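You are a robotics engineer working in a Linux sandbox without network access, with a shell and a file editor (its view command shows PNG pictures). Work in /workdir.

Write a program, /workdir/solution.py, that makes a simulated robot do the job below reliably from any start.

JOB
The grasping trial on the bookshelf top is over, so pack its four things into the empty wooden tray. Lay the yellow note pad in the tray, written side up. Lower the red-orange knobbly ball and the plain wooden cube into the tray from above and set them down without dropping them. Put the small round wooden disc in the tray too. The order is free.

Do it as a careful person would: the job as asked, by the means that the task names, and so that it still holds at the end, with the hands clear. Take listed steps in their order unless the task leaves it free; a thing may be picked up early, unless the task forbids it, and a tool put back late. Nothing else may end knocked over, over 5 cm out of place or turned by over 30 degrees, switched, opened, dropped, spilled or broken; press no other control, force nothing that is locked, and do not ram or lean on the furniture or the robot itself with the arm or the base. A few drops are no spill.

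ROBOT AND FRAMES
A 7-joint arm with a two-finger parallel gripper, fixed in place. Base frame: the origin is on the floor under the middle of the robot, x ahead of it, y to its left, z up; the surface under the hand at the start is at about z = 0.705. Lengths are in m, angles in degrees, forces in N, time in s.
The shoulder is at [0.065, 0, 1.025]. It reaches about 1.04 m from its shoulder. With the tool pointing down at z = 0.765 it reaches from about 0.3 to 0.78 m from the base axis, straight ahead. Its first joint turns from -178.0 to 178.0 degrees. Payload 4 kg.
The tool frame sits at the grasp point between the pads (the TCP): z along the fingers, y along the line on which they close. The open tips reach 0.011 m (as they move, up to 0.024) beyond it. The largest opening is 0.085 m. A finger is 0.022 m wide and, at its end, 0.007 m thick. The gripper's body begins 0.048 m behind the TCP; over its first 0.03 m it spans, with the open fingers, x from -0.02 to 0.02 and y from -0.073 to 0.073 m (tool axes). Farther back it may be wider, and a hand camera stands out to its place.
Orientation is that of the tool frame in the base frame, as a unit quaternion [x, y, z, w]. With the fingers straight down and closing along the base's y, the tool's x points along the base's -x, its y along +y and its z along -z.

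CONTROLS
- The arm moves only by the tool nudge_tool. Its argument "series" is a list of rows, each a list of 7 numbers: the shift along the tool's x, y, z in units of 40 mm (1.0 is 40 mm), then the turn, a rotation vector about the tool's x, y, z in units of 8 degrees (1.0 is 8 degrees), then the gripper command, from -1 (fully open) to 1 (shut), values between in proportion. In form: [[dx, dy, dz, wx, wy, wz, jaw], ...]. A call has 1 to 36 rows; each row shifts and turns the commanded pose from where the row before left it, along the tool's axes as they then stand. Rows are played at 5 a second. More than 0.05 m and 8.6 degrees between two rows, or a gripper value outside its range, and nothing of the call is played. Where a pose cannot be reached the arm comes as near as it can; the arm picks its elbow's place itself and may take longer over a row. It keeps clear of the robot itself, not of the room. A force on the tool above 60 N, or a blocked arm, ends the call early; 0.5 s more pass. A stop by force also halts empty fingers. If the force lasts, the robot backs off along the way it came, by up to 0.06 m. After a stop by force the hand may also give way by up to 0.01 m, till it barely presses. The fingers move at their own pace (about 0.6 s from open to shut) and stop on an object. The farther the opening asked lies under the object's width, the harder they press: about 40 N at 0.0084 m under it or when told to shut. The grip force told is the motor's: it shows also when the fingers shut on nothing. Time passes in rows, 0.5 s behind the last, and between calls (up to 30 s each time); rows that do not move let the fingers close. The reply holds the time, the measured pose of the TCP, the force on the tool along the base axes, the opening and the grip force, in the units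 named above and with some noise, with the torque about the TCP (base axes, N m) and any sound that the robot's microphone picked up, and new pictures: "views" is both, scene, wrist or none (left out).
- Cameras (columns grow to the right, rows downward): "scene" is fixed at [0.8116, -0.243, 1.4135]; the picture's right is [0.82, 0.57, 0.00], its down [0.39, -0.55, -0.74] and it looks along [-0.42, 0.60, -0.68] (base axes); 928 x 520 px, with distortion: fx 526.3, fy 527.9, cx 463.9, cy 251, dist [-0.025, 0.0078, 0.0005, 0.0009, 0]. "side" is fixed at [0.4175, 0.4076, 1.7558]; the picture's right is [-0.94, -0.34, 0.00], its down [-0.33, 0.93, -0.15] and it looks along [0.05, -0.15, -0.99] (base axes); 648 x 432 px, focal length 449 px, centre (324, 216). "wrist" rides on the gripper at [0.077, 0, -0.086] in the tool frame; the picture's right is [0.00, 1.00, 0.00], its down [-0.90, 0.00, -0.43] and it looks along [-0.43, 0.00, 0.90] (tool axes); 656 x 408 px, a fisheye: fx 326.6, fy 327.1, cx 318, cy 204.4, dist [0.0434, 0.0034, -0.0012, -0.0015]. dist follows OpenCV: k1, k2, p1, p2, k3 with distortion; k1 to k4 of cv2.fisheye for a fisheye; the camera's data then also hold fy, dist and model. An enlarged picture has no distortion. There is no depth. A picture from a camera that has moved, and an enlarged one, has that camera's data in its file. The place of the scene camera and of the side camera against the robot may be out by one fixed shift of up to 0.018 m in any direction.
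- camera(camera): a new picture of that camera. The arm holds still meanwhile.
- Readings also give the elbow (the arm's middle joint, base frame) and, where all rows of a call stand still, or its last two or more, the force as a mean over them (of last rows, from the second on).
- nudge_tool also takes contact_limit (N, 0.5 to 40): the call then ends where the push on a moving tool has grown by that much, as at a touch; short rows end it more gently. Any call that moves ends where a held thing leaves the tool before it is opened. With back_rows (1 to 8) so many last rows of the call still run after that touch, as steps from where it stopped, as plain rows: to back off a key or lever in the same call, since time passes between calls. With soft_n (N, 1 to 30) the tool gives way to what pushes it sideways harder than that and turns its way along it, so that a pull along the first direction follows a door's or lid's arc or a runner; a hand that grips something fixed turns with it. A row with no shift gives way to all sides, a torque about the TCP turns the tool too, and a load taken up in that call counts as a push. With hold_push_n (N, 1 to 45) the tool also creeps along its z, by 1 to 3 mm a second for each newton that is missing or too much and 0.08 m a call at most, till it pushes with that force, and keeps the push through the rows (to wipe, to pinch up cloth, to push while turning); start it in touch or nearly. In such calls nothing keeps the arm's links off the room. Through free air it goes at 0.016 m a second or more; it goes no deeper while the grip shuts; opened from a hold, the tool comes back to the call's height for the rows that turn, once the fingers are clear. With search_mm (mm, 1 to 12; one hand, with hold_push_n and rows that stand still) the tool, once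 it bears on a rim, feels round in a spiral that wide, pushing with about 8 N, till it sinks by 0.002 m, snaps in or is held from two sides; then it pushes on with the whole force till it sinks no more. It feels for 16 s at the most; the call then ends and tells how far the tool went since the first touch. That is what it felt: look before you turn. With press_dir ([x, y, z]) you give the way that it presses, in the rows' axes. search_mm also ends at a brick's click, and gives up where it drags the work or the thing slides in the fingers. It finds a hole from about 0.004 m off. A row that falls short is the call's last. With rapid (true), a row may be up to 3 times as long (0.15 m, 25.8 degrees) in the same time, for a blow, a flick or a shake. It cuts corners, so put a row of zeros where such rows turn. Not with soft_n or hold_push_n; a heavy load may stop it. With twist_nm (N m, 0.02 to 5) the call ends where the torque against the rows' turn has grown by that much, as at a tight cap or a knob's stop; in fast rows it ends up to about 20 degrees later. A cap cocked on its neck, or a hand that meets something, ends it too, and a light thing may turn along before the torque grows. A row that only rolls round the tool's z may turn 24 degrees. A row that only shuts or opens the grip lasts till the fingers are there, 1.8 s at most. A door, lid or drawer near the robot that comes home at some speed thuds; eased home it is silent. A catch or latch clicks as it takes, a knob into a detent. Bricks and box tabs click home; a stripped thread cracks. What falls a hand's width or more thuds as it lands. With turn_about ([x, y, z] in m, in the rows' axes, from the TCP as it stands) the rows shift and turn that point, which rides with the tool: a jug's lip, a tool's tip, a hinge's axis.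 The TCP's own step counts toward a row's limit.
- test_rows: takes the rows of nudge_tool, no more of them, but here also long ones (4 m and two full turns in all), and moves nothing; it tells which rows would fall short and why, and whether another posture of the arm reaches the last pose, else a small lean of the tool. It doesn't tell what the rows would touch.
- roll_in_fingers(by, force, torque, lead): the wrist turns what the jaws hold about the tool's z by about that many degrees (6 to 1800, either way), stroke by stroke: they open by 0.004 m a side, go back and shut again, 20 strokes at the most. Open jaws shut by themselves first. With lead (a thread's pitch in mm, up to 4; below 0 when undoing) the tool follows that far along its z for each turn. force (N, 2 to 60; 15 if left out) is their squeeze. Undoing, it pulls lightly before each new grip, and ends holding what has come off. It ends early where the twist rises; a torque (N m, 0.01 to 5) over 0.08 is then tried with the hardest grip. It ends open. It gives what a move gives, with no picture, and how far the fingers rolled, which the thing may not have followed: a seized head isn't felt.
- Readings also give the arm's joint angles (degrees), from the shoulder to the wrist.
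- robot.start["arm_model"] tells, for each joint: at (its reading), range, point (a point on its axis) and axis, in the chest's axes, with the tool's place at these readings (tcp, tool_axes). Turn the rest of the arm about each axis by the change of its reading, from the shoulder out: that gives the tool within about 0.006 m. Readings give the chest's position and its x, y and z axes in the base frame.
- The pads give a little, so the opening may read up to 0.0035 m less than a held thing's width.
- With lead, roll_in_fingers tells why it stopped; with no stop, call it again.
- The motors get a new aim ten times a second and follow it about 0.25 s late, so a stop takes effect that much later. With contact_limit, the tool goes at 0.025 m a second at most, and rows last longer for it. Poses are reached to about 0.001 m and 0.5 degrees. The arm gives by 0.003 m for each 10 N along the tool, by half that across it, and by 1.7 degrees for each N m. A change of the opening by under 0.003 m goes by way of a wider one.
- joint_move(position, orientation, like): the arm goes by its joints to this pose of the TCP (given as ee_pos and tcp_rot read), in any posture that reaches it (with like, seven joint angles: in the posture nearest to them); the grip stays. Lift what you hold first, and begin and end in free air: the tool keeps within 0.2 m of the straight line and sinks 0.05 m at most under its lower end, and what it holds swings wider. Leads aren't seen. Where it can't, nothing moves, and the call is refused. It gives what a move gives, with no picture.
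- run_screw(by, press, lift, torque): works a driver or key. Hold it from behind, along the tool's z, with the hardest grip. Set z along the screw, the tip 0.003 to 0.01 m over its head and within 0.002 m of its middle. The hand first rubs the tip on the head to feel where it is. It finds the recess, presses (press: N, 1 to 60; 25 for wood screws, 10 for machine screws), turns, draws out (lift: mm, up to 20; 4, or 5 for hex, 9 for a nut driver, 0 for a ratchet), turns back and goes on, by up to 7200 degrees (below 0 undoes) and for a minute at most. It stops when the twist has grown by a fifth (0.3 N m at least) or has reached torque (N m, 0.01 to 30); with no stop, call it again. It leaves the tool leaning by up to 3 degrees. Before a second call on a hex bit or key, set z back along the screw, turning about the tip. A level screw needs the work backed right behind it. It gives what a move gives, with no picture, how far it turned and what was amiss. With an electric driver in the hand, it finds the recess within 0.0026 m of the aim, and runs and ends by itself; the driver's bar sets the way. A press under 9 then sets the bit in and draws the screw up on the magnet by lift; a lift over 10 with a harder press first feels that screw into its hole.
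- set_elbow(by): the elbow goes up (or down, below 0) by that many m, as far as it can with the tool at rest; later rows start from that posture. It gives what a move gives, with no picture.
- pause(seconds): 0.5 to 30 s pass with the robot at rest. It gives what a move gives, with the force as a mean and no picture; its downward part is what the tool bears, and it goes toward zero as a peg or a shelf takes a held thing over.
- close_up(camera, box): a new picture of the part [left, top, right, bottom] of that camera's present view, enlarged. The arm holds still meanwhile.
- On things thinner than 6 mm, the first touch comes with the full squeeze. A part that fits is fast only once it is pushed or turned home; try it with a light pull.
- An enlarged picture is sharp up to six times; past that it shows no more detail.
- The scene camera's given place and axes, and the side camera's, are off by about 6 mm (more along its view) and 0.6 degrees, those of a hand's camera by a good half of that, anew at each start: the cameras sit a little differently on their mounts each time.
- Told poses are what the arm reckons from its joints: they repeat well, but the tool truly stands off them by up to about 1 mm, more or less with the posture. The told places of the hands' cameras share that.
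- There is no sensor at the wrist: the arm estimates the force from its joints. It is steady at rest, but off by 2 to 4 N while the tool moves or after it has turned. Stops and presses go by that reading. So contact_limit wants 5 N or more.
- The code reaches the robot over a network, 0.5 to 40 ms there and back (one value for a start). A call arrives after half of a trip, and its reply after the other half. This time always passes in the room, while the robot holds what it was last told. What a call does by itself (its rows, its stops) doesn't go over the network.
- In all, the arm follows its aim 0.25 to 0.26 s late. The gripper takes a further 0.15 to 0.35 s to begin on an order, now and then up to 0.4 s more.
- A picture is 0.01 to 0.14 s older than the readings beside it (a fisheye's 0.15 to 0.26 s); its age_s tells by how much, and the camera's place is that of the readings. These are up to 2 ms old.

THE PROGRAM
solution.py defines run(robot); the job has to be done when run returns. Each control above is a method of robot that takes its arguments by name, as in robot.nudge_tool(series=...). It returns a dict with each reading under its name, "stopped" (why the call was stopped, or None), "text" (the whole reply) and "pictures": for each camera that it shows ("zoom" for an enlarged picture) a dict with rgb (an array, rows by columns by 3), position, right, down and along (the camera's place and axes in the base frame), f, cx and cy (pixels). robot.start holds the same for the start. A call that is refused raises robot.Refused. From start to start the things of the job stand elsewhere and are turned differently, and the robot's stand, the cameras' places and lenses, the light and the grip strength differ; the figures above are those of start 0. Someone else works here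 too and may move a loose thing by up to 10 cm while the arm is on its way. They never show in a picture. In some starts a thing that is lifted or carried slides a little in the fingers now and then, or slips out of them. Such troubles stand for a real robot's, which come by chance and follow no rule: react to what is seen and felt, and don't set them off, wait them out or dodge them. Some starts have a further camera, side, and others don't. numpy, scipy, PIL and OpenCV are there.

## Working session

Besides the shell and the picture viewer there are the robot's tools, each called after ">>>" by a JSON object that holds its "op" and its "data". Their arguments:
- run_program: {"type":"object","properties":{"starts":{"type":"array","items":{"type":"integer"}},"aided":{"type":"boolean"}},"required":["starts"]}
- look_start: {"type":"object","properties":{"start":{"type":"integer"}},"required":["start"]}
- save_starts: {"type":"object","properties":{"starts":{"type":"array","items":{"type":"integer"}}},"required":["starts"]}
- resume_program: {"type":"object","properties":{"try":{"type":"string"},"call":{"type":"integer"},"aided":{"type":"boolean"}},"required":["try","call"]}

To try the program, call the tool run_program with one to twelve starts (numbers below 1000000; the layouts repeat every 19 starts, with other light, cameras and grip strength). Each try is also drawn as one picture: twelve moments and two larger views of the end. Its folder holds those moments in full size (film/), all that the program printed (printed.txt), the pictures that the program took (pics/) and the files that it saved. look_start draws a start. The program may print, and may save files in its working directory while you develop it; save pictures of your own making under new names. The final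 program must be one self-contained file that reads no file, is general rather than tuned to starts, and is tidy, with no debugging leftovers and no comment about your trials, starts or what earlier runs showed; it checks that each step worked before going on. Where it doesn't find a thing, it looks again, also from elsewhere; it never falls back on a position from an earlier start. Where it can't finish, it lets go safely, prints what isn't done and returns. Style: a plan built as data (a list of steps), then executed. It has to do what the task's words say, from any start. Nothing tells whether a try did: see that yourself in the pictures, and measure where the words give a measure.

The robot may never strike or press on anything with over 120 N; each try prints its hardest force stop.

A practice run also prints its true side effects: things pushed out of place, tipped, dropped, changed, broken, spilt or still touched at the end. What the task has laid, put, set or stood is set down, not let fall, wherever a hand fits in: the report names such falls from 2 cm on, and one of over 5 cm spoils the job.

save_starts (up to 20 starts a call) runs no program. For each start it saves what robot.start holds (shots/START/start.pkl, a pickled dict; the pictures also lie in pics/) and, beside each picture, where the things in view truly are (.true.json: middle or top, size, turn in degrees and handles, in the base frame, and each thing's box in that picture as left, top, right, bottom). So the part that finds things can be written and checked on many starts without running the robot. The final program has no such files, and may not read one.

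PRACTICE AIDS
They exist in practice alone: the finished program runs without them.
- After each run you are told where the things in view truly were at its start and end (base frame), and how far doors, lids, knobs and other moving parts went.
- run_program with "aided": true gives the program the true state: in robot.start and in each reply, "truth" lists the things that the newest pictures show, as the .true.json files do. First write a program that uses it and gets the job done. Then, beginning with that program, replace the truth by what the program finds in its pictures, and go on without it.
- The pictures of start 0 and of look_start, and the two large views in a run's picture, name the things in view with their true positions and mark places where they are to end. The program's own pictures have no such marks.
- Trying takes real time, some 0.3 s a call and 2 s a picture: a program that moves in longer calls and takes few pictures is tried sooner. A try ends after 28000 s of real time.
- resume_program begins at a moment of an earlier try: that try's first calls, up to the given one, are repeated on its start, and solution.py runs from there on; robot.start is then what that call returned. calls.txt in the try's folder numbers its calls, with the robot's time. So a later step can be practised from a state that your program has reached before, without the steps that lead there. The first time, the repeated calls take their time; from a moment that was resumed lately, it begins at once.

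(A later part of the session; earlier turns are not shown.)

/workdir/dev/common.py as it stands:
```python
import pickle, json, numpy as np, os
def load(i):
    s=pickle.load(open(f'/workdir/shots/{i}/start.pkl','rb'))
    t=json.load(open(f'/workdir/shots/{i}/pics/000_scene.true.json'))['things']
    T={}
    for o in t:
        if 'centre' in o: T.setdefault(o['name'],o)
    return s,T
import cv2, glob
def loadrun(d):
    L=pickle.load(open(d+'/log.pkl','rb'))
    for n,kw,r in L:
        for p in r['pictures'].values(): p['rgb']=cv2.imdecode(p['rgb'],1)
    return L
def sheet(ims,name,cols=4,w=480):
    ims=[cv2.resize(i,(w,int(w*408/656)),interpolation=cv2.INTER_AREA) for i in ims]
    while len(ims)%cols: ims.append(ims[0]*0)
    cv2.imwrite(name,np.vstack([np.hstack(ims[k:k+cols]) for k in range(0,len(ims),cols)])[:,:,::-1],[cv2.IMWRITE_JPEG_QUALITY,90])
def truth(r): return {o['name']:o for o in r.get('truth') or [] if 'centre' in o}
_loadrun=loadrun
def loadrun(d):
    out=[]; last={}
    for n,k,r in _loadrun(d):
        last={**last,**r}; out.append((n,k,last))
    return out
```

>>> {"op": "run_program", "data": {"starts": [4010,4011,4012,4013,4014,4015,4016,4017,4018,4019]}}

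```text
start 4010: the program ran to its end; ended at 190 s after 109 calls; force stops 0; side effects: none; picture: runs/021_start4010/film.png
truly, at the start (base frame, m): note pad middle [0.556, 0.011, 0.71], turned 84.0 degrees; block tray top [0.403, 0.562, 0.71], turned -157.0 degrees; knobbly ball middle [0.242, 0.425, 0.736]; wooden cube middle [0.431, 0.252, 0.73], turned -168.0 degrees; wooden disc middle [0.539, 0.362, 0.716], turned -125.0 degrees; block tray middle [0.403, 0.562, 0.722], turned -157.0 degrees; axis sketch middle [0.481, 0.124, 0.705], its own corners [[0.394, 0.137, 0.705], [0.496, 0.038, 0.705], [0.567, 0.111, 0.705], [0.466, 0.21, 0.705]], 100% lying open; power adapter middle [0.661, 0.261, 0.716], turned -19.0 degrees; adapter lead middle [0.647, 0.137, 0.71]; barrel plug middle [0.643, 0.066, 0.71], turned -94.0 degrees; marker cap middle [0.637, 0.532, 1.217], turned 45.0 degrees; board marker middle [0.678, 0.49, 1.217], turned 45.0 degrees; book middle [0.468, 0.187, 0.568], turned -50.0 degrees; marker cap middle [0.669, 0.533, 1.217], turned -135.0 degrees; power supply box middle [0.765, 0.186, 0.731], turned -33.0 degrees; board marker middle [0.633, 0.569, 1.217], turned -135.0 degrees
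truly, at the end (base frame, m): note pad middle [0.371, 0.506, 0.716], turned -157.0 degrees; block tray top [0.403, 0.562, 0.71], turned -157.0 degrees; knobbly ball middle [0.44, 0.62, 0.742]; wooden cube middle [0.469, 0.532, 0.736], turned 113.0 degrees; wooden disc middle [0.333, 0.582, 0.722], turned -88.0 degrees; block tray middle [0.403, 0.562, 0.722], turned -157.0 degrees; square peg middle [0.124, 0.541, 0.742], turned -55.0 degrees; book middle [0.276, 0.388, 0.573], turned -45.0 degrees; square peg middle [0.046, 0.576, 0.742], turned -25.0 degrees; book middle [0.279, 0.39, 0.556], turned -44.0 degrees; board marker middle [0.502, 0.683, 1.217], turned 45.0 degrees; marker cap middle [0.46, 0.725, 1.217], turned 45.0 degrees; book middle [0.273, 0.385, 0.533], turned -45.0 degrees; board marker middle [0.633, 0.569, 1.217], turned -135.0 degrees; marker cap middle [0.637, 0.532, 1.217], turned 45.0 degrees; power adapter middle [0.661, 0.261, 0.716], turned -19.0 degrees
truly, parts that move: joystick turns from -20 (shut) to 20 (open) degrees: -0 at the start, -0 to -0 on the way, -0 at the end; controller power button slides from 0 (shut) to 2 (open) mm: -0 at the start, -0 to -0 on the way, -0 at the end; supply power button slides from 0 (shut) to 2 (open) mm: -0 at the start, -0 to -0 on the way, -0 at the end; controller auto button slides from 0 (shut) to 2 (open) mm: -0 at the start, -0 to -0 on the way, -0 at the end; controller zero button slides from 0 (shut) to 2 (open) mm: -0 at the start, -0 to -0 on the way, -0 at the end
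All four things are in the tray.

start 4011: the program ran to its end; ended at 185 s after 111 calls; force stops 0; side effects: none; picture: runs/021_start4011/film.png
truly, at the start (base frame, m): note pad middle [0.677, -0.008, 0.71], turned -128.0 degrees; block tray top [0.466, 0.551, 0.71], turned -45.0 degrees; knobbly ball middle [0.277, 0.46, 0.736]; wooden cube middle [0.414, 0.23, 0.73], turned -45.0 degrees; wooden disc middle [0.498, 0.322, 0.716], turned 122.0 degrees; block tray middle [0.466, 0.551, 0.722], turned -45.0 degrees; square peg middle [0.077, 0.586, 0.742], turned -55.0 degrees
truly, at the end (base frame, m): note pad middle [0.476, 0.488, 0.716], turned -135.0 degrees; block tray top [0.466, 0.551, 0.71], turned -45.0 degrees; knobbly ball middle [0.454, 0.62, 0.742]; wooden cube middle [0.538, 0.543, 0.736], turned -45.0 degrees; wooden disc middle [0.395, 0.561, 0.722], turned 137.0 degrees; block tray middle [0.466, 0.551, 0.722], turned -45.0 degrees; book middle [0.319, 0.428, 0.6], turned -45.0 degrees; book middle [0.312, 0.424, 0.573], turned -45.0 degrees; book middle [0.315, 0.425, 0.556], turned -44.0 degrees; power adapter middle [0.696, 0.296, 0.716], turned -19.0 degrees; book middle [0.308, 0.42, 0.533], turned -45.0 degrees; axis sketch middle [0.516, 0.159, 0.705], its own corners [[0.43, 0.172, 0.705], [0.531, 0.073, 0.705], [0.602, 0.147, 0.705], [0.501, 0.245, 0.705]], 100% lying open; square peg middle [0.077, 0.586, 0.742], turned -55.0 degrees; book middle [0.306, 0.417, 0.505], turned -44.0 degrees; book middle [0.518, 0.229, 0.588], turned -40.0 degrees; power adapter cord middle [0.727, 0.513, 0.584]
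truly, parts that move: joystick turns from -20 (shut) to 20 (open) degrees: -0 at the start, -0 to -0 on the way, -0 at the end; controller power button slides from 0 (shut) to 2 (open) mm: -0 at the start, -0 to -0 on the way, -0 at the end; controller auto button slides from 0 (shut) to 2 (open) mm: -0 at the start, -0 to -0 on the way, -0 at the end; controller zero button slides from 0 (shut) to 2 (open) mm: -0 at the start, -0 to -0 on the way, -0 at the end; supply power button slides from 0 (shut) to 2 (open) mm: -0 at the start, -0 to -0 on the way, -0 at the end
All four things are in the tray.

start 4012: the program ran to its end; ended at 196 s after 117 calls; force stops 0; side effects: none; picture: runs/021_start4012/film.png
truly, at the start (base frame, m): note pad middle [0.576, 0.059, 0.71], turned -37.0 degrees; block tray top [0.413, 0.638, 0.71], turned 112.0 degrees; knobbly ball middle [0.242, 0.495, 0.736]; wooden cube middle [0.355, 0.291, 0.73], turned 103.0 degrees; wooden disc middle [0.527, 0.374, 0.716], turned -155.0 degrees; block tray middle [0.413, 0.638, 0.722], turned 112.0 degrees; square peg middle [0.052, 0.683, 0.742], turned -55.0 degrees; square peg middle [-0.026, 0.718, 0.742], turned -25.0 degrees; book middle [0.284, 0.464, 0.6], turned -45.0 degrees
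truly, at the end (base frame, m): note pad middle [0.394, 0.577, 0.716], turned 21.0 degrees; block tray top [0.413, 0.638, 0.71], turned 112.0 degrees; knobbly ball middle [0.428, 0.705, 0.742]; wooden cube middle [0.344, 0.657, 0.736], turned 112.0 degrees; wooden disc middle [0.475, 0.601, 0.722], turned -134.0 degrees; block tray middle [0.413, 0.638, 0.722], turned 112.0 degrees; book middle [0.284, 0.464, 0.6], turned -45.0 degrees; book middle [0.276, 0.459, 0.573], turned -45.0 degrees; book middle [0.279, 0.46, 0.556], turned -44.0 degrees; square peg middle [0.052, 0.683, 0.742], turned -55.0 degrees; book middle [0.273, 0.455, 0.533], turned -45.0 degrees; book middle [0.271, 0.452, 0.505], turned -44.0 degrees; power adapter middle [0.661, 0.331, 0.716], turned -19.0 degrees; book middle [0.273, 0.454, 0.484], turned -45.0 degrees; axis sketch middle [0.481, 0.195, 0.705], its own corners [[0.394, 0.207, 0.705], [0.496, 0.109, 0.705], [0.567, 0.182, 0.705], [0.466, 0.281, 0.705]], 100% lying open; marker cap middle [0.637, 0.602, 1.217], turned 45.0 degrees
truly, parts that move: joystick turns from -20 (shut) to 20 (open) degrees: -0 at the start, -0 to -0 on the way, -0 at the end; controller power button slides from 0 (shut) to 2 (open) mm: -0 at the start, -0 to -0 on the way, -0 at the end; controller auto button slides from 0 (shut) to 2 (open) mm: -0 at the start, -0 to -0 on the way, -0 at the end; controller zero button slides from 0 (shut) to 2 (open) mm: -0 at the start, -0 to -0 on the way, -0 at the end; supply power button slides from 0 (shut) to 2 (open) mm: -0 at the start, -0 to -0 on the way, -0 at the end
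All four things are in the tray.

start 4013: the program ran to its end; ended at 191 s after 115 calls; force stops 0; side effects: none; picture: runs/021_start4013/film.png
truly, at the start (base frame, m): note pad middle [0.593, 0.081, 0.71], turned 135.0 degrees; block tray top [0.427, 0.61, 0.71], turned 54.0 degrees; knobbly ball middle [0.242, 0.495, 0.736]; wooden cube middle [0.336, 0.41, 0.73], turned 155.0 degrees; wooden disc middle [0.582, 0.451, 0.716], turned -163.0 degrees; block tray middle [0.427, 0.61, 0.722], turned 54.0 degrees; square peg middle [-0.002, 0.737, 0.742], turned -55.0 degrees; square peg middle [-0.08, 0.772, 0.742], turned -25.0 degrees
truly, at the end (base frame, m): note pad middle [0.426, 0.547, 0.716], turned -126.0 degrees; block tray top [0.427, 0.61, 0.71], turned 54.0 degrees; knobbly ball middle [0.419, 0.666, 0.742]; wooden cube middle [0.486, 0.639, 0.736], turned 144.0 degrees; wooden disc middle [0.356, 0.593, 0.722], turned -94.0 degrees; block tray middle [0.427, 0.61, 0.722], turned 54.0 degrees; power adapter middle [0.661, 0.331, 0.716], turned -19.0 degrees; board marker middle [0.502, 0.754, 1.217], turned 45.0 degrees; marker cap middle [0.637, 0.602, 1.217], turned 45.0 degrees; marker cap middle [0.46, 0.795, 1.217], turned 45.0 degrees; board marker middle [0.633, 0.64, 1.217], turned -135.0 degrees; axis sketch middle [0.481, 0.195, 0.705], its own corners [[0.394, 0.207, 0.705], [0.496, 0.109, 0.705], [0.567, 0.182, 0.705], [0.466, 0.281, 0.705]], 100% lying open; marker cap middle [0.669, 0.604, 1.217], turned -135.0 degrees; power adapter cord middle [0.691, 0.549, 0.584]; board marker middle [0.678, 0.561, 1.217], turned 45.0 degrees; power adapter plug middle [0.685, 0.641, 0.56], turned -45.0 degrees
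truly, parts that move: joystick turns from -20 (shut) to 20 (open) degrees: -0 at the start, -0 to -0 on the way, -0 at the end; controller power button slides from 0 (shut) to 2 (open) mm: -0 at the start, -0 to -0 on the way, -0 at the end; controller auto button slides from 0 (shut) to 2 (open) mm: -0 at the start, -0 to -0 on the way, -0 at the end; controller zero button slides from 0 (shut) to 2 (open) mm: -0 at the start, -0 to -0 on the way, -0 at the end; supply power button slides from 0 (shut) to 2 (open) mm: -0 at the start, -0 to -0 on the way, -0 at the end
All four things are in the tray.

start 4014: the program ran to its end; ended at 188 s after 113 calls; force stops 0; side effects: none; picture: runs/021_start4014/film.png
truly, at the start (base frame, m): note pad middle [0.549, 0.098, 0.71], turned -43.0 degrees; block tray top [0.426, 0.6, 0.71], turned 145.0 degrees; knobbly ball middle [0.242, 0.495, 0.736]; wooden cube middle [0.174, 0.464, 0.73], turned -100.0 degrees; wooden disc middle [0.387, 0.309, 0.716], turned 16.0 degrees; block tray middle [0.426, 0.6, 0.722], turned 145.0 degrees; axis sketch middle [0.481, 0.194, 0.705], its own corners [[0.394, 0.207, 0.705], [0.496, 0.108, 0.705], [0.567, 0.182, 0.705], [0.466, 0.28, 0.705]], 100% lying open; adapter lead middle [0.647, 0.207, 0.71]; barrel plug middle [0.643, 0.136, 0.71], turned -94.0 degrees; power adapter middle [0.661, 0.331, 0.716], turned -19.0 degrees; book middle [0.468, 0.257, 0.568], turned -50.0 degrees
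truly, at the end (base frame, m): note pad middle [0.447, 0.538, 0.716], turned -35.0 degrees; block tray top [0.426, 0.6, 0.71], turned 145.0 degrees; knobbly ball middle [0.403, 0.666, 0.742]; wooden cube middle [0.5, 0.603, 0.736], turned -35.0 degrees; wooden disc middle [0.355, 0.596, 0.722], turned 41.0 degrees; block tray middle [0.426, 0.6, 0.722], turned 145.0 degrees; power adapter middle [0.661, 0.331, 0.716], turned -19.0 degrees; axis sketch middle [0.481, 0.194, 0.705], its own corners [[0.394, 0.207, 0.705], [0.496, 0.108, 0.705], [0.567, 0.182, 0.705], [0.466, 0.28, 0.705]], 100% lying open; book middle [0.271, 0.452, 0.505], turned -44.0 degrees; square peg middle [0.04, 0.695, 0.742], turned -55.0 degrees; power adapter cord middle [0.691, 0.548, 0.584]; book middle [0.273, 0.454, 0.484], turned -45.0 degrees; book middle [0.468, 0.257, 0.568], turned -50.0 degrees; book middle [0.448, 0.263, 0.548], turned -45.0 degrees; power adapter plug middle [0.686, 0.64, 0.56], turned -45.0 degrees; board marker middle [0.678, 0.56, 1.217], turned 45.0 degrees
truly, parts that move: joystick turns from -20 (shut) to 20 (open) degrees: -0 at the start, -0 to -0 on the way, -0 at the end; controller power button slides from 0 (shut) to 2 (open) mm: -0 at the start, -0 to -0 on the way, -0 at the end; controller auto button slides from 0 (shut) to 2 (open) mm: -0 at the start, -0 to -0 on the way, -0 at the end; controller zero button slides from 0 (shut) to 2 (open) mm: -0 at the start, -0 to -0 on the way, -0 at the end; supply power button slides from 0 (shut) to 2 (open) mm: -0 at the start, -0 to -0 on the way, -0 at the end
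All four things are in the tray.

start 4015: the program ran to its end; ended at 183 s after 111 calls; force stops 0; side effects: none; picture: runs/021_start4015/film.png
truly, at the start (base frame, m): note pad middle [0.588, 0.047, 0.71], turned -64.0 degrees; block tray top [0.444, 0.626, 0.71], turned 145.0 degrees; knobbly ball middle [0.242, 0.495, 0.736]; wooden cube middle [0.302, 0.35, 0.73], turned -35.0 degrees; wooden disc middle [0.331, 0.448, 0.716], turned 10.0 degrees; block tray middle [0.444, 0.626, 0.722], turned 145.0 degrees; axis sketch middle [0.481, 0.194, 0.705], its own corners [[0.394, 0.207, 0.705], [0.496, 0.108, 0.705], [0.567, 0.182, 0.705], [0.466, 0.28, 0.705]], 100% lying open
truly, at the end (base frame, m): note pad middle [0.466, 0.564, 0.716], turned -35.0 degrees; block tray top [0.444, 0.627, 0.71], turned 145.0 degrees; knobbly ball middle [0.422, 0.692, 0.742]; wooden cube middle [0.52, 0.63, 0.736], turned -35.0 degrees; wooden disc middle [0.372, 0.622, 0.722], turned 19.0 degrees; block tray middle [0.444, 0.627, 0.722], turned 145.0 degrees; power adapter middle [0.661, 0.331, 0.716], turned -19.0 degrees; square peg middle [0.04, 0.695, 0.742], turned -55.0 degrees; power adapter cord middle [0.691, 0.548, 0.584]; axis sketch middle [0.481, 0.194, 0.705], its own corners [[0.394, 0.207, 0.705], [0.496, 0.108, 0.705], [0.567, 0.182, 0.705], [0.466, 0.28, 0.705]], 100% lying open; power adapter plug middle [0.686, 0.64, 0.56], turned -45.0 degrees; marker cap middle [0.669, 0.603, 1.217], turned -135.0 degrees; board marker middle [0.678, 0.56, 1.217], turned 45.0 degrees
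truly, parts that move: joystick turns from -20 (shut) to 20 (open) degrees: -0 at the start, -0 to -0 on the way, -0 at the end; controller power button slides from 0 (shut) to 2 (open) mm: -0 at the start, -0 to -0 on the way, -0 at the end; supply power button slides from 0 (shut) to 2 (open) mm: -0 at the start, -0 to -0 on the way, -0 at the end; controller auto button slides from 0 (shut) to 2 (open) mm: -0 at the start, -0 to -0 on the way, -0 at the end; controller zero button slides from 0 (shut) to 2 (open) mm: -0 at the start, -0 to -0 on the way, -0 at the end
All four things are in the tray.

start 4016: the program ran to its end; ended at 225 s after 134 calls; force stops 0; side effects: none; picture: runs/021_start4016/film.png
truly, at the start (base frame, m): note pad middle [0.588, -0.004, 0.71], turned 173.0 degrees; block tray top [0.433, 0.556, 0.71], turned 118.0 degrees; knobbly ball middle [0.242, 0.425, 0.736]; wooden cube middle [0.328, 0.264, 0.73], turned 144.0 degrees; wooden disc middle [0.54, 0.359, 0.716], turned -89.0 degrees; block tray middle [0.433, 0.556, 0.722], turned 118.0 degrees; square peg middle [0.008, 0.657, 0.742], turned -55.0 degrees; board marker middle [0.502, 0.683, 1.217], turned 45.0 degrees
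truly, at the end (base frame, m): note pad middle [0.421, 0.494, 0.716], turned 118.0 degrees; block tray top [0.433, 0.556, 0.71], turned 118.0 degrees; knobbly ball middle [0.438, 0.625, 0.742]; wooden cube middle [0.498, 0.527, 0.736], turned 117.0 degrees; wooden disc middle [0.367, 0.587, 0.722], turned -61.0 degrees; block tray middle [0.433, 0.556, 0.722], turned 118.0 degrees; book middle [0.276, 0.388, 0.573], turned -45.0 degrees; book middle [0.279, 0.39, 0.556], turned -45.0 degrees; board marker middle [0.502, 0.683, 1.217], turned 45.0 degrees; book middle [0.273, 0.385, 0.533], turned -46.0 degrees; power adapter middle [0.661, 0.26, 0.716], turned -19.0 degrees; marker cap middle [0.637, 0.531, 1.217], turned 45.0 degrees; power adapter cord middle [0.691, 0.478, 0.584]; book middle [0.271, 0.381, 0.505], turned -44.0 degrees; marker cap middle [0.669, 0.533, 1.217], turned -135.0 degrees; power adapter plug middle [0.686, 0.57, 0.56], turned -45.0 degrees
truly, parts that move: joystick turns from -20 (shut) to 20 (open) degrees: -0 at the start, -0 to -0 on the way, -0 at the end; controller power button slides from 0 (shut) to 2 (open) mm: -0 at the start, -0 to -0 on the way, -0 at the end; controller auto button slides from 0 (shut) to 2 (open) mm: -0 at the start, -0 to -0 on the way, -0 at the end; supply power button slides from 0 (shut) to 2 (open) mm: -0 at the start, -0 to -0 on the way, -0 at the end; controller zero button slides from 0 (shut) to 2 (open) mm: -0 at the start, -0 to -0 on the way, -0 at the end
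Trouble with the note pad: it has moved.
All four things are in the tray.

start 4017: the program ran to its end; ended at 197 s after 118 calls; force stops 0; side effects: none; picture: runs/021_start4017/film.png
truly, at the start (base frame, m): note pad middle [0.549, 0.099, 0.71], turned -43.0 degrees; block tray top [0.408, 0.637, 0.71], turned 58.0 degrees; knobbly ball middle [0.242, 0.495, 0.736]; wooden cube middle [0.289, 0.395, 0.73], turned 46.0 degrees; wooden disc middle [0.586, 0.408, 0.716], turned -133.0 degrees; block tray middle [0.408, 0.637, 0.722], turned 58.0 degrees; axis sketch middle [0.481, 0.195, 0.705], its own corners [[0.394, 0.207, 0.705], [0.496, 0.109, 0.705], [0.567, 0.182, 0.705], [0.466, 0.281, 0.705]], 100% lying open; square peg middle [0.1, 0.68, 0.742], turned -55.0 degrees; power adapter middle [0.661, 0.331, 0.716], turned -19.0 degrees; marker cap middle [0.637, 0.602, 1.217], turned 45.0 degrees; book middle [0.468, 0.258, 0.568], turned -50.0 degrees; board marker middle [0.633, 0.64, 1.217], turned -135.0 degrees; board marker middle [0.502, 0.754, 1.217], turned 45.0 degrees; adapter lead middle [0.647, 0.208, 0.71]
truly, at the end (base frame, m): note pad middle [0.422, 0.571, 0.716], turned 58.0 degrees; block tray top [0.408, 0.637, 0.71], turned 58.0 degrees; knobbly ball middle [0.393, 0.685, 0.742]; wooden cube middle [0.47, 0.674, 0.736], turned 59.0 degrees; wooden disc middle [0.344, 0.619, 0.722], turned -60.0 degrees; block tray middle [0.408, 0.637, 0.722], turned 58.0 degrees; square peg middle [0.1, 0.68, 0.742], turned -55.0 degrees; square peg middle [0.022, 0.716, 0.742], turned -25.0 degrees; power adapter middle [0.661, 0.331, 0.716], turned -19.0 degrees; board marker middle [0.502, 0.754, 1.217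], turned 45.0 degrees; axis sketch middle [0.481, 0.195, 0.705], its own corners [[0.394, 0.207, 0.705], [0.496, 0.109, 0.705], [0.567, 0.182, 0.705], [0.466, 0.281, 0.705]], 100% lying open; board marker middle [0.633, 0.64, 1.217], turned -135.0 degrees; marker cap middle [0.637, 0.602, 1.217], turned 45.0 degrees; power adapter cord middle [0.691, 0.549, 0.584]; power adapter plug middle [0.685, 0.641, 0.56], turned -45.0 degrees; book middle [0.468, 0.258, 0.568], turned -50.0 degrees
truly, parts that move: joystick turns from -20 (shut) to 20 (open) degrees: -0 at the start, -0 to -0 on the way, -0 at the end; supply power button slides from 0 (shut) to 2 (open) mm: -0 at the start, -0 to -0 on the way, -0 at the end; controller power button slides from 0 (shut) to 2 (open) mm: -0 at the start, -0 to -0 on the way, -0 at the end; controller auto button slides from 0 (shut) to 2 (open) mm: -0 at the start, -0 to -0 on the way, -0 at the end; controller zero button slides from 0 (shut) to 2 (open) mm: -0 at the start, -0 to -0 on the way, -0 at the end
All four things are in the tray.

start 4018: the program ran to its end; ended at 201 s after 119 calls; force stops 0; side effects: none; picture: runs/021_start4018/film.png
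truly, at the start (base frame, m): note pad middle [0.623, 0.026, 0.71], turned -52.0 degrees; block tray top [0.489, 0.588, 0.71], turned 136.0 degrees; knobbly ball middle [0.277, 0.46, 0.736]; wooden cube middle [0.561, 0.336, 0.73], turned -70.0 degrees; wooden disc middle [0.262, 0.349, 0.716], turned 91.0 degrees; block tray middle [0.489, 0.588, 0.722], turned 136.0 degrees; square peg middle [0.177, 0.558, 0.742], turned -55.0 degrees; square peg middle [0.1, 0.593, 0.742], turned -25.0 degrees; peg board middle [-0.035, 0.699, 0.722], turned -45.0 degrees
truly, at the end (base frame, m): note pad middle [0.498, 0.524, 0.716], turned -43.0 degrees; block tray top [0.489, 0.588, 0.71], turned 136.0 degrees; knobbly ball middle [0.473, 0.654, 0.742]; wooden cube middle [0.562, 0.582, 0.736], turned -43.0 degrees; wooden disc middle [0.416, 0.594, 0.722], turned 92.0 degrees; block tray middle [0.489, 0.588, 0.722], turned 136.0 degrees; square peg middle [0.177, 0.558, 0.742], turned -55.0 degrees; square peg middle [0.1, 0.593, 0.742], turned -25.0 degrees; power adapter middle [0.696, 0.296, 0.716], turned -19.0 degrees; marker cap middle [0.672, 0.567, 1.217], turned 45.0 degrees; board marker middle [0.669, 0.604, 1.217], turned -135.0 degrees; axis sketch middle [0.516, 0.159, 0.705], its own corners [[0.43, 0.172, 0.705], [0.531, 0.073, 0.705], [0.602, 0.146, 0.705], [0.501, 0.245, 0.705]], 100% lying open; power adapter cord middle [0.727, 0.513, 0.584]; power adapter plug middle [0.721, 0.605, 0.56], turned -45.0 degrees; marker cap middle [0.705, 0.568, 1.217], turned -135.0 degrees; board marker middle [0.714, 0.525, 1.217], turned 45.0 degrees
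truly, parts that move: joystick turns from -20 (shut) to 20 (open) degrees: -0 at the start, -0 to -0 on the way, -0 at the end; controller power button slides from 0 (shut) to 2 (open) mm: -0 at the start, -0 to -0 on the way, -0 at the end; controller auto button slides from 0 (shut) to 2 (open) mm: -0 at the start, -0 to -0 on the way, -0 at the end; supply power button slides from 0 (shut) to 2 (open) mm: -0 at the start, -0 to -0 on the way, -0 at the end; controller zero button slides from 0 (shut) to 2 (open) mm: -0 at the start, -0 to -0 on the way, -0 at the end
All four things are in the tray.

start 4019: the program ran to its end; ended at 193 s after 113 calls; force stops 0; side effects: none; picture: runs/021_start4019/film.png
truly, at the start (base frame, m): note pad middle [0.558, 0.009, 0.71], turned -125.0 degrees; block tray top [0.35, 0.593, 0.71], turned 126.0 degrees; knobbly ball middle [0.207, 0.46, 0.736]; wooden cube middle [0.228, 0.351, 0.73], turned -36.0 degrees; wooden disc middle [0.399, 0.25, 0.716], turned 134.0 degrees; block tray middle [0.35, 0.593, 0.722], turned 126.0 degrees; board marker middle [0.643, 0.525, 1.217], turned 45.0 degrees; axis sketch middle [0.445, 0.159, 0.705], its own corners [[0.359, 0.172, 0.705], [0.46, 0.073, 0.705], [0.532, 0.146, 0.705], [0.43, 0.245, 0.705]], 100% lying open; power adapter middle [0.625, 0.296, 0.716], turned -19.0 degrees; marker cap middle [0.601, 0.567, 1.217], turned 45.0 degrees; marker cap middle [0.634, 0.568, 1.217], turned -135.0 degrees; adapter lead middle [0.612, 0.172, 0.71]; board marker middle [0.598, 0.604, 1.217], turned -135.0 degrees; barrel plug middle [0.608, 0.101, 0.71], turned -94.0 degrees; power supply box middle [0.729, 0.222, 0.731], turned -33.0 degrees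; marker cap middle [0.842, 0.332, 1.217], turned 45.0 degrees
truly, at the end (base frame, m): note pad middle [0.349, 0.529, 0.716], turned -54.0 degrees; block tray top [0.35, 0.593, 0.71], turned 126.0 degrees; knobbly ball middle [0.349, 0.661, 0.742]; wooden cube middle [0.418, 0.57, 0.736], turned -54.0 degrees; wooden disc middle [0.28, 0.613, 0.722], turned 170.0 degrees; block tray middle [0.35, 0.593, 0.722], turned 126.0 degrees; square peg middle [0.099, 0.679, 0.742], turned -55.0 degrees; square peg middle [0.021, 0.714, 0.742], turned -25.0 degrees; board marker middle [0.467, 0.719, 1.217], turned 45.0 degrees; marker cap middle [0.425, 0.76, 1.217], turned 45.0 degrees; board marker middle [0.598, 0.604, 1.217], turned -135.0 degrees; marker cap middle [0.601, 0.567, 1.217], turned 45.0 degrees; power adapter middle [0.625, 0.296, 0.716], turned -19.0 degrees; marker cap middle [0.634, 0.568, 1.217], turned -135.0 degrees; axis sketch middle [0.445, 0.159, 0.705], its own corners [[0.359, 0.172, 0.705], [0.46, 0.073, 0.705], [0.532, 0.146, 0.705], [0.43, 0.245, 0.705]], 100% lying open
truly, parts that move: joystick turns from -20 (shut) to 20 (open) degrees: -0 at the start, -0 to -0 on the way, -0 at the end; controller power button slides from 0 (shut) to 2 (open) mm: -0 at the start, -0 to -0 on the way, -0 at the end; controller auto button slides from 0 (shut) to 2 (open) mm: -0 at the start, -0 to -0 on the way, -0 at the end; controller zero button slides from 0 (shut) to 2 (open) mm: -0 at the start, -0 to -0 on the way, -0 at the end; supply power button slides from 0 (shut) to 2 (open) mm: -0 at the start, -0 to -0 on the way, -0 at the end
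All four things are in the tray.
```

```bash
cd /workdir/dev; python3 - <<'E'
from common import *
ims=[]
for d in sorted(glob.glob('../runs/021_*')):
    im=cv2.imread(sorted(glob.glob(d+'/pics/*wrist.png'))[-1])[:,:,::-1].copy()[0:300,90:572].copy(); cv2.putText(im,d[-4:],(5,28),0,1,(255,255,0),2); ims.append(im)
sheet(ims,'v1.jpg',cols=4,w=400)
E
cd ../runs; grep -il -E "thud|slip|left the|crack" 021_*/calls.txt; sed -n 26,34p 021_start4016/calls.txt | cut -c1-200; ls 021_start4016/pics/*wrist.png | sed -n 1,16p | xargs -n1 basename | xargs; cmp ../solution.py 021_start4016/solution.py && echo same
```

```text
26 53.2 s nudge_tool
27 57.3 s nudge_tool
28 57.4 s camera
29 62.5 s nudge_tool
30 62.5 s camera
31 65.0 s nudge_tool
32 65.0 s camera
33 68.9 s nudge_tool
34 68.9 s camera
000_wrist.png 003_wrist.png 004_wrist.png 006_wrist.png 009_wrist.png 011_wrist.png 014_wrist.png 016_wrist.png 019_wrist.png 021_wrist.png 024_wrist.png 026_wrist.png 029_wrist.png 031_wrist.png 035_wrist.png 038_wrist.png
same
```

View /workdir/dev/v1.jpg

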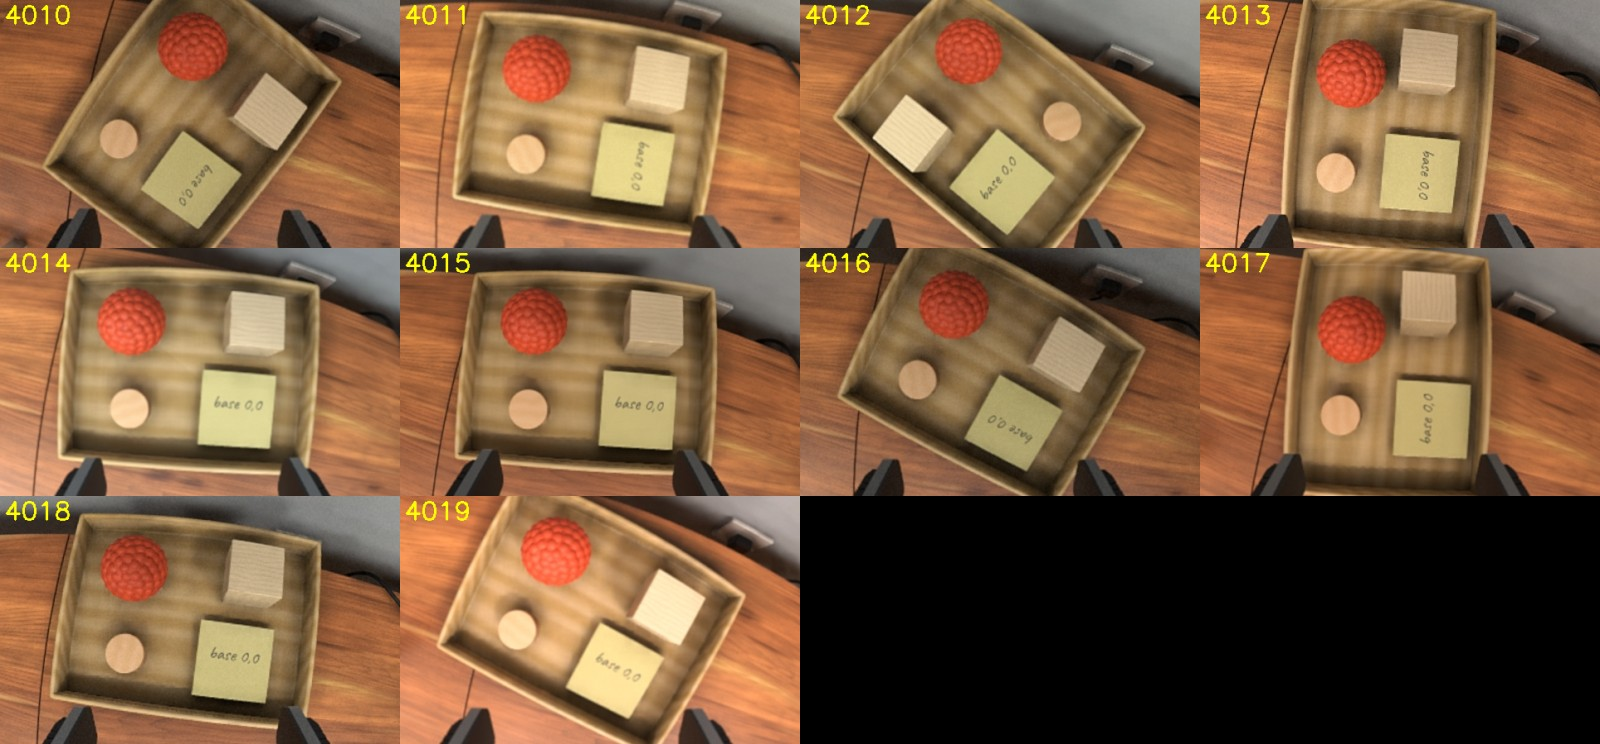

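```bash
cd /workdir/dev; python3 - <<'E'
from common import *
sheet([cv2.imread(f'../runs/021_start4016/pics/{n:03d}_wrist.png')[:,:,::-1] for n in (16,19,21,24)],'v1.jpg',cols=4,w=280)
E
```

```text
(no output)
```

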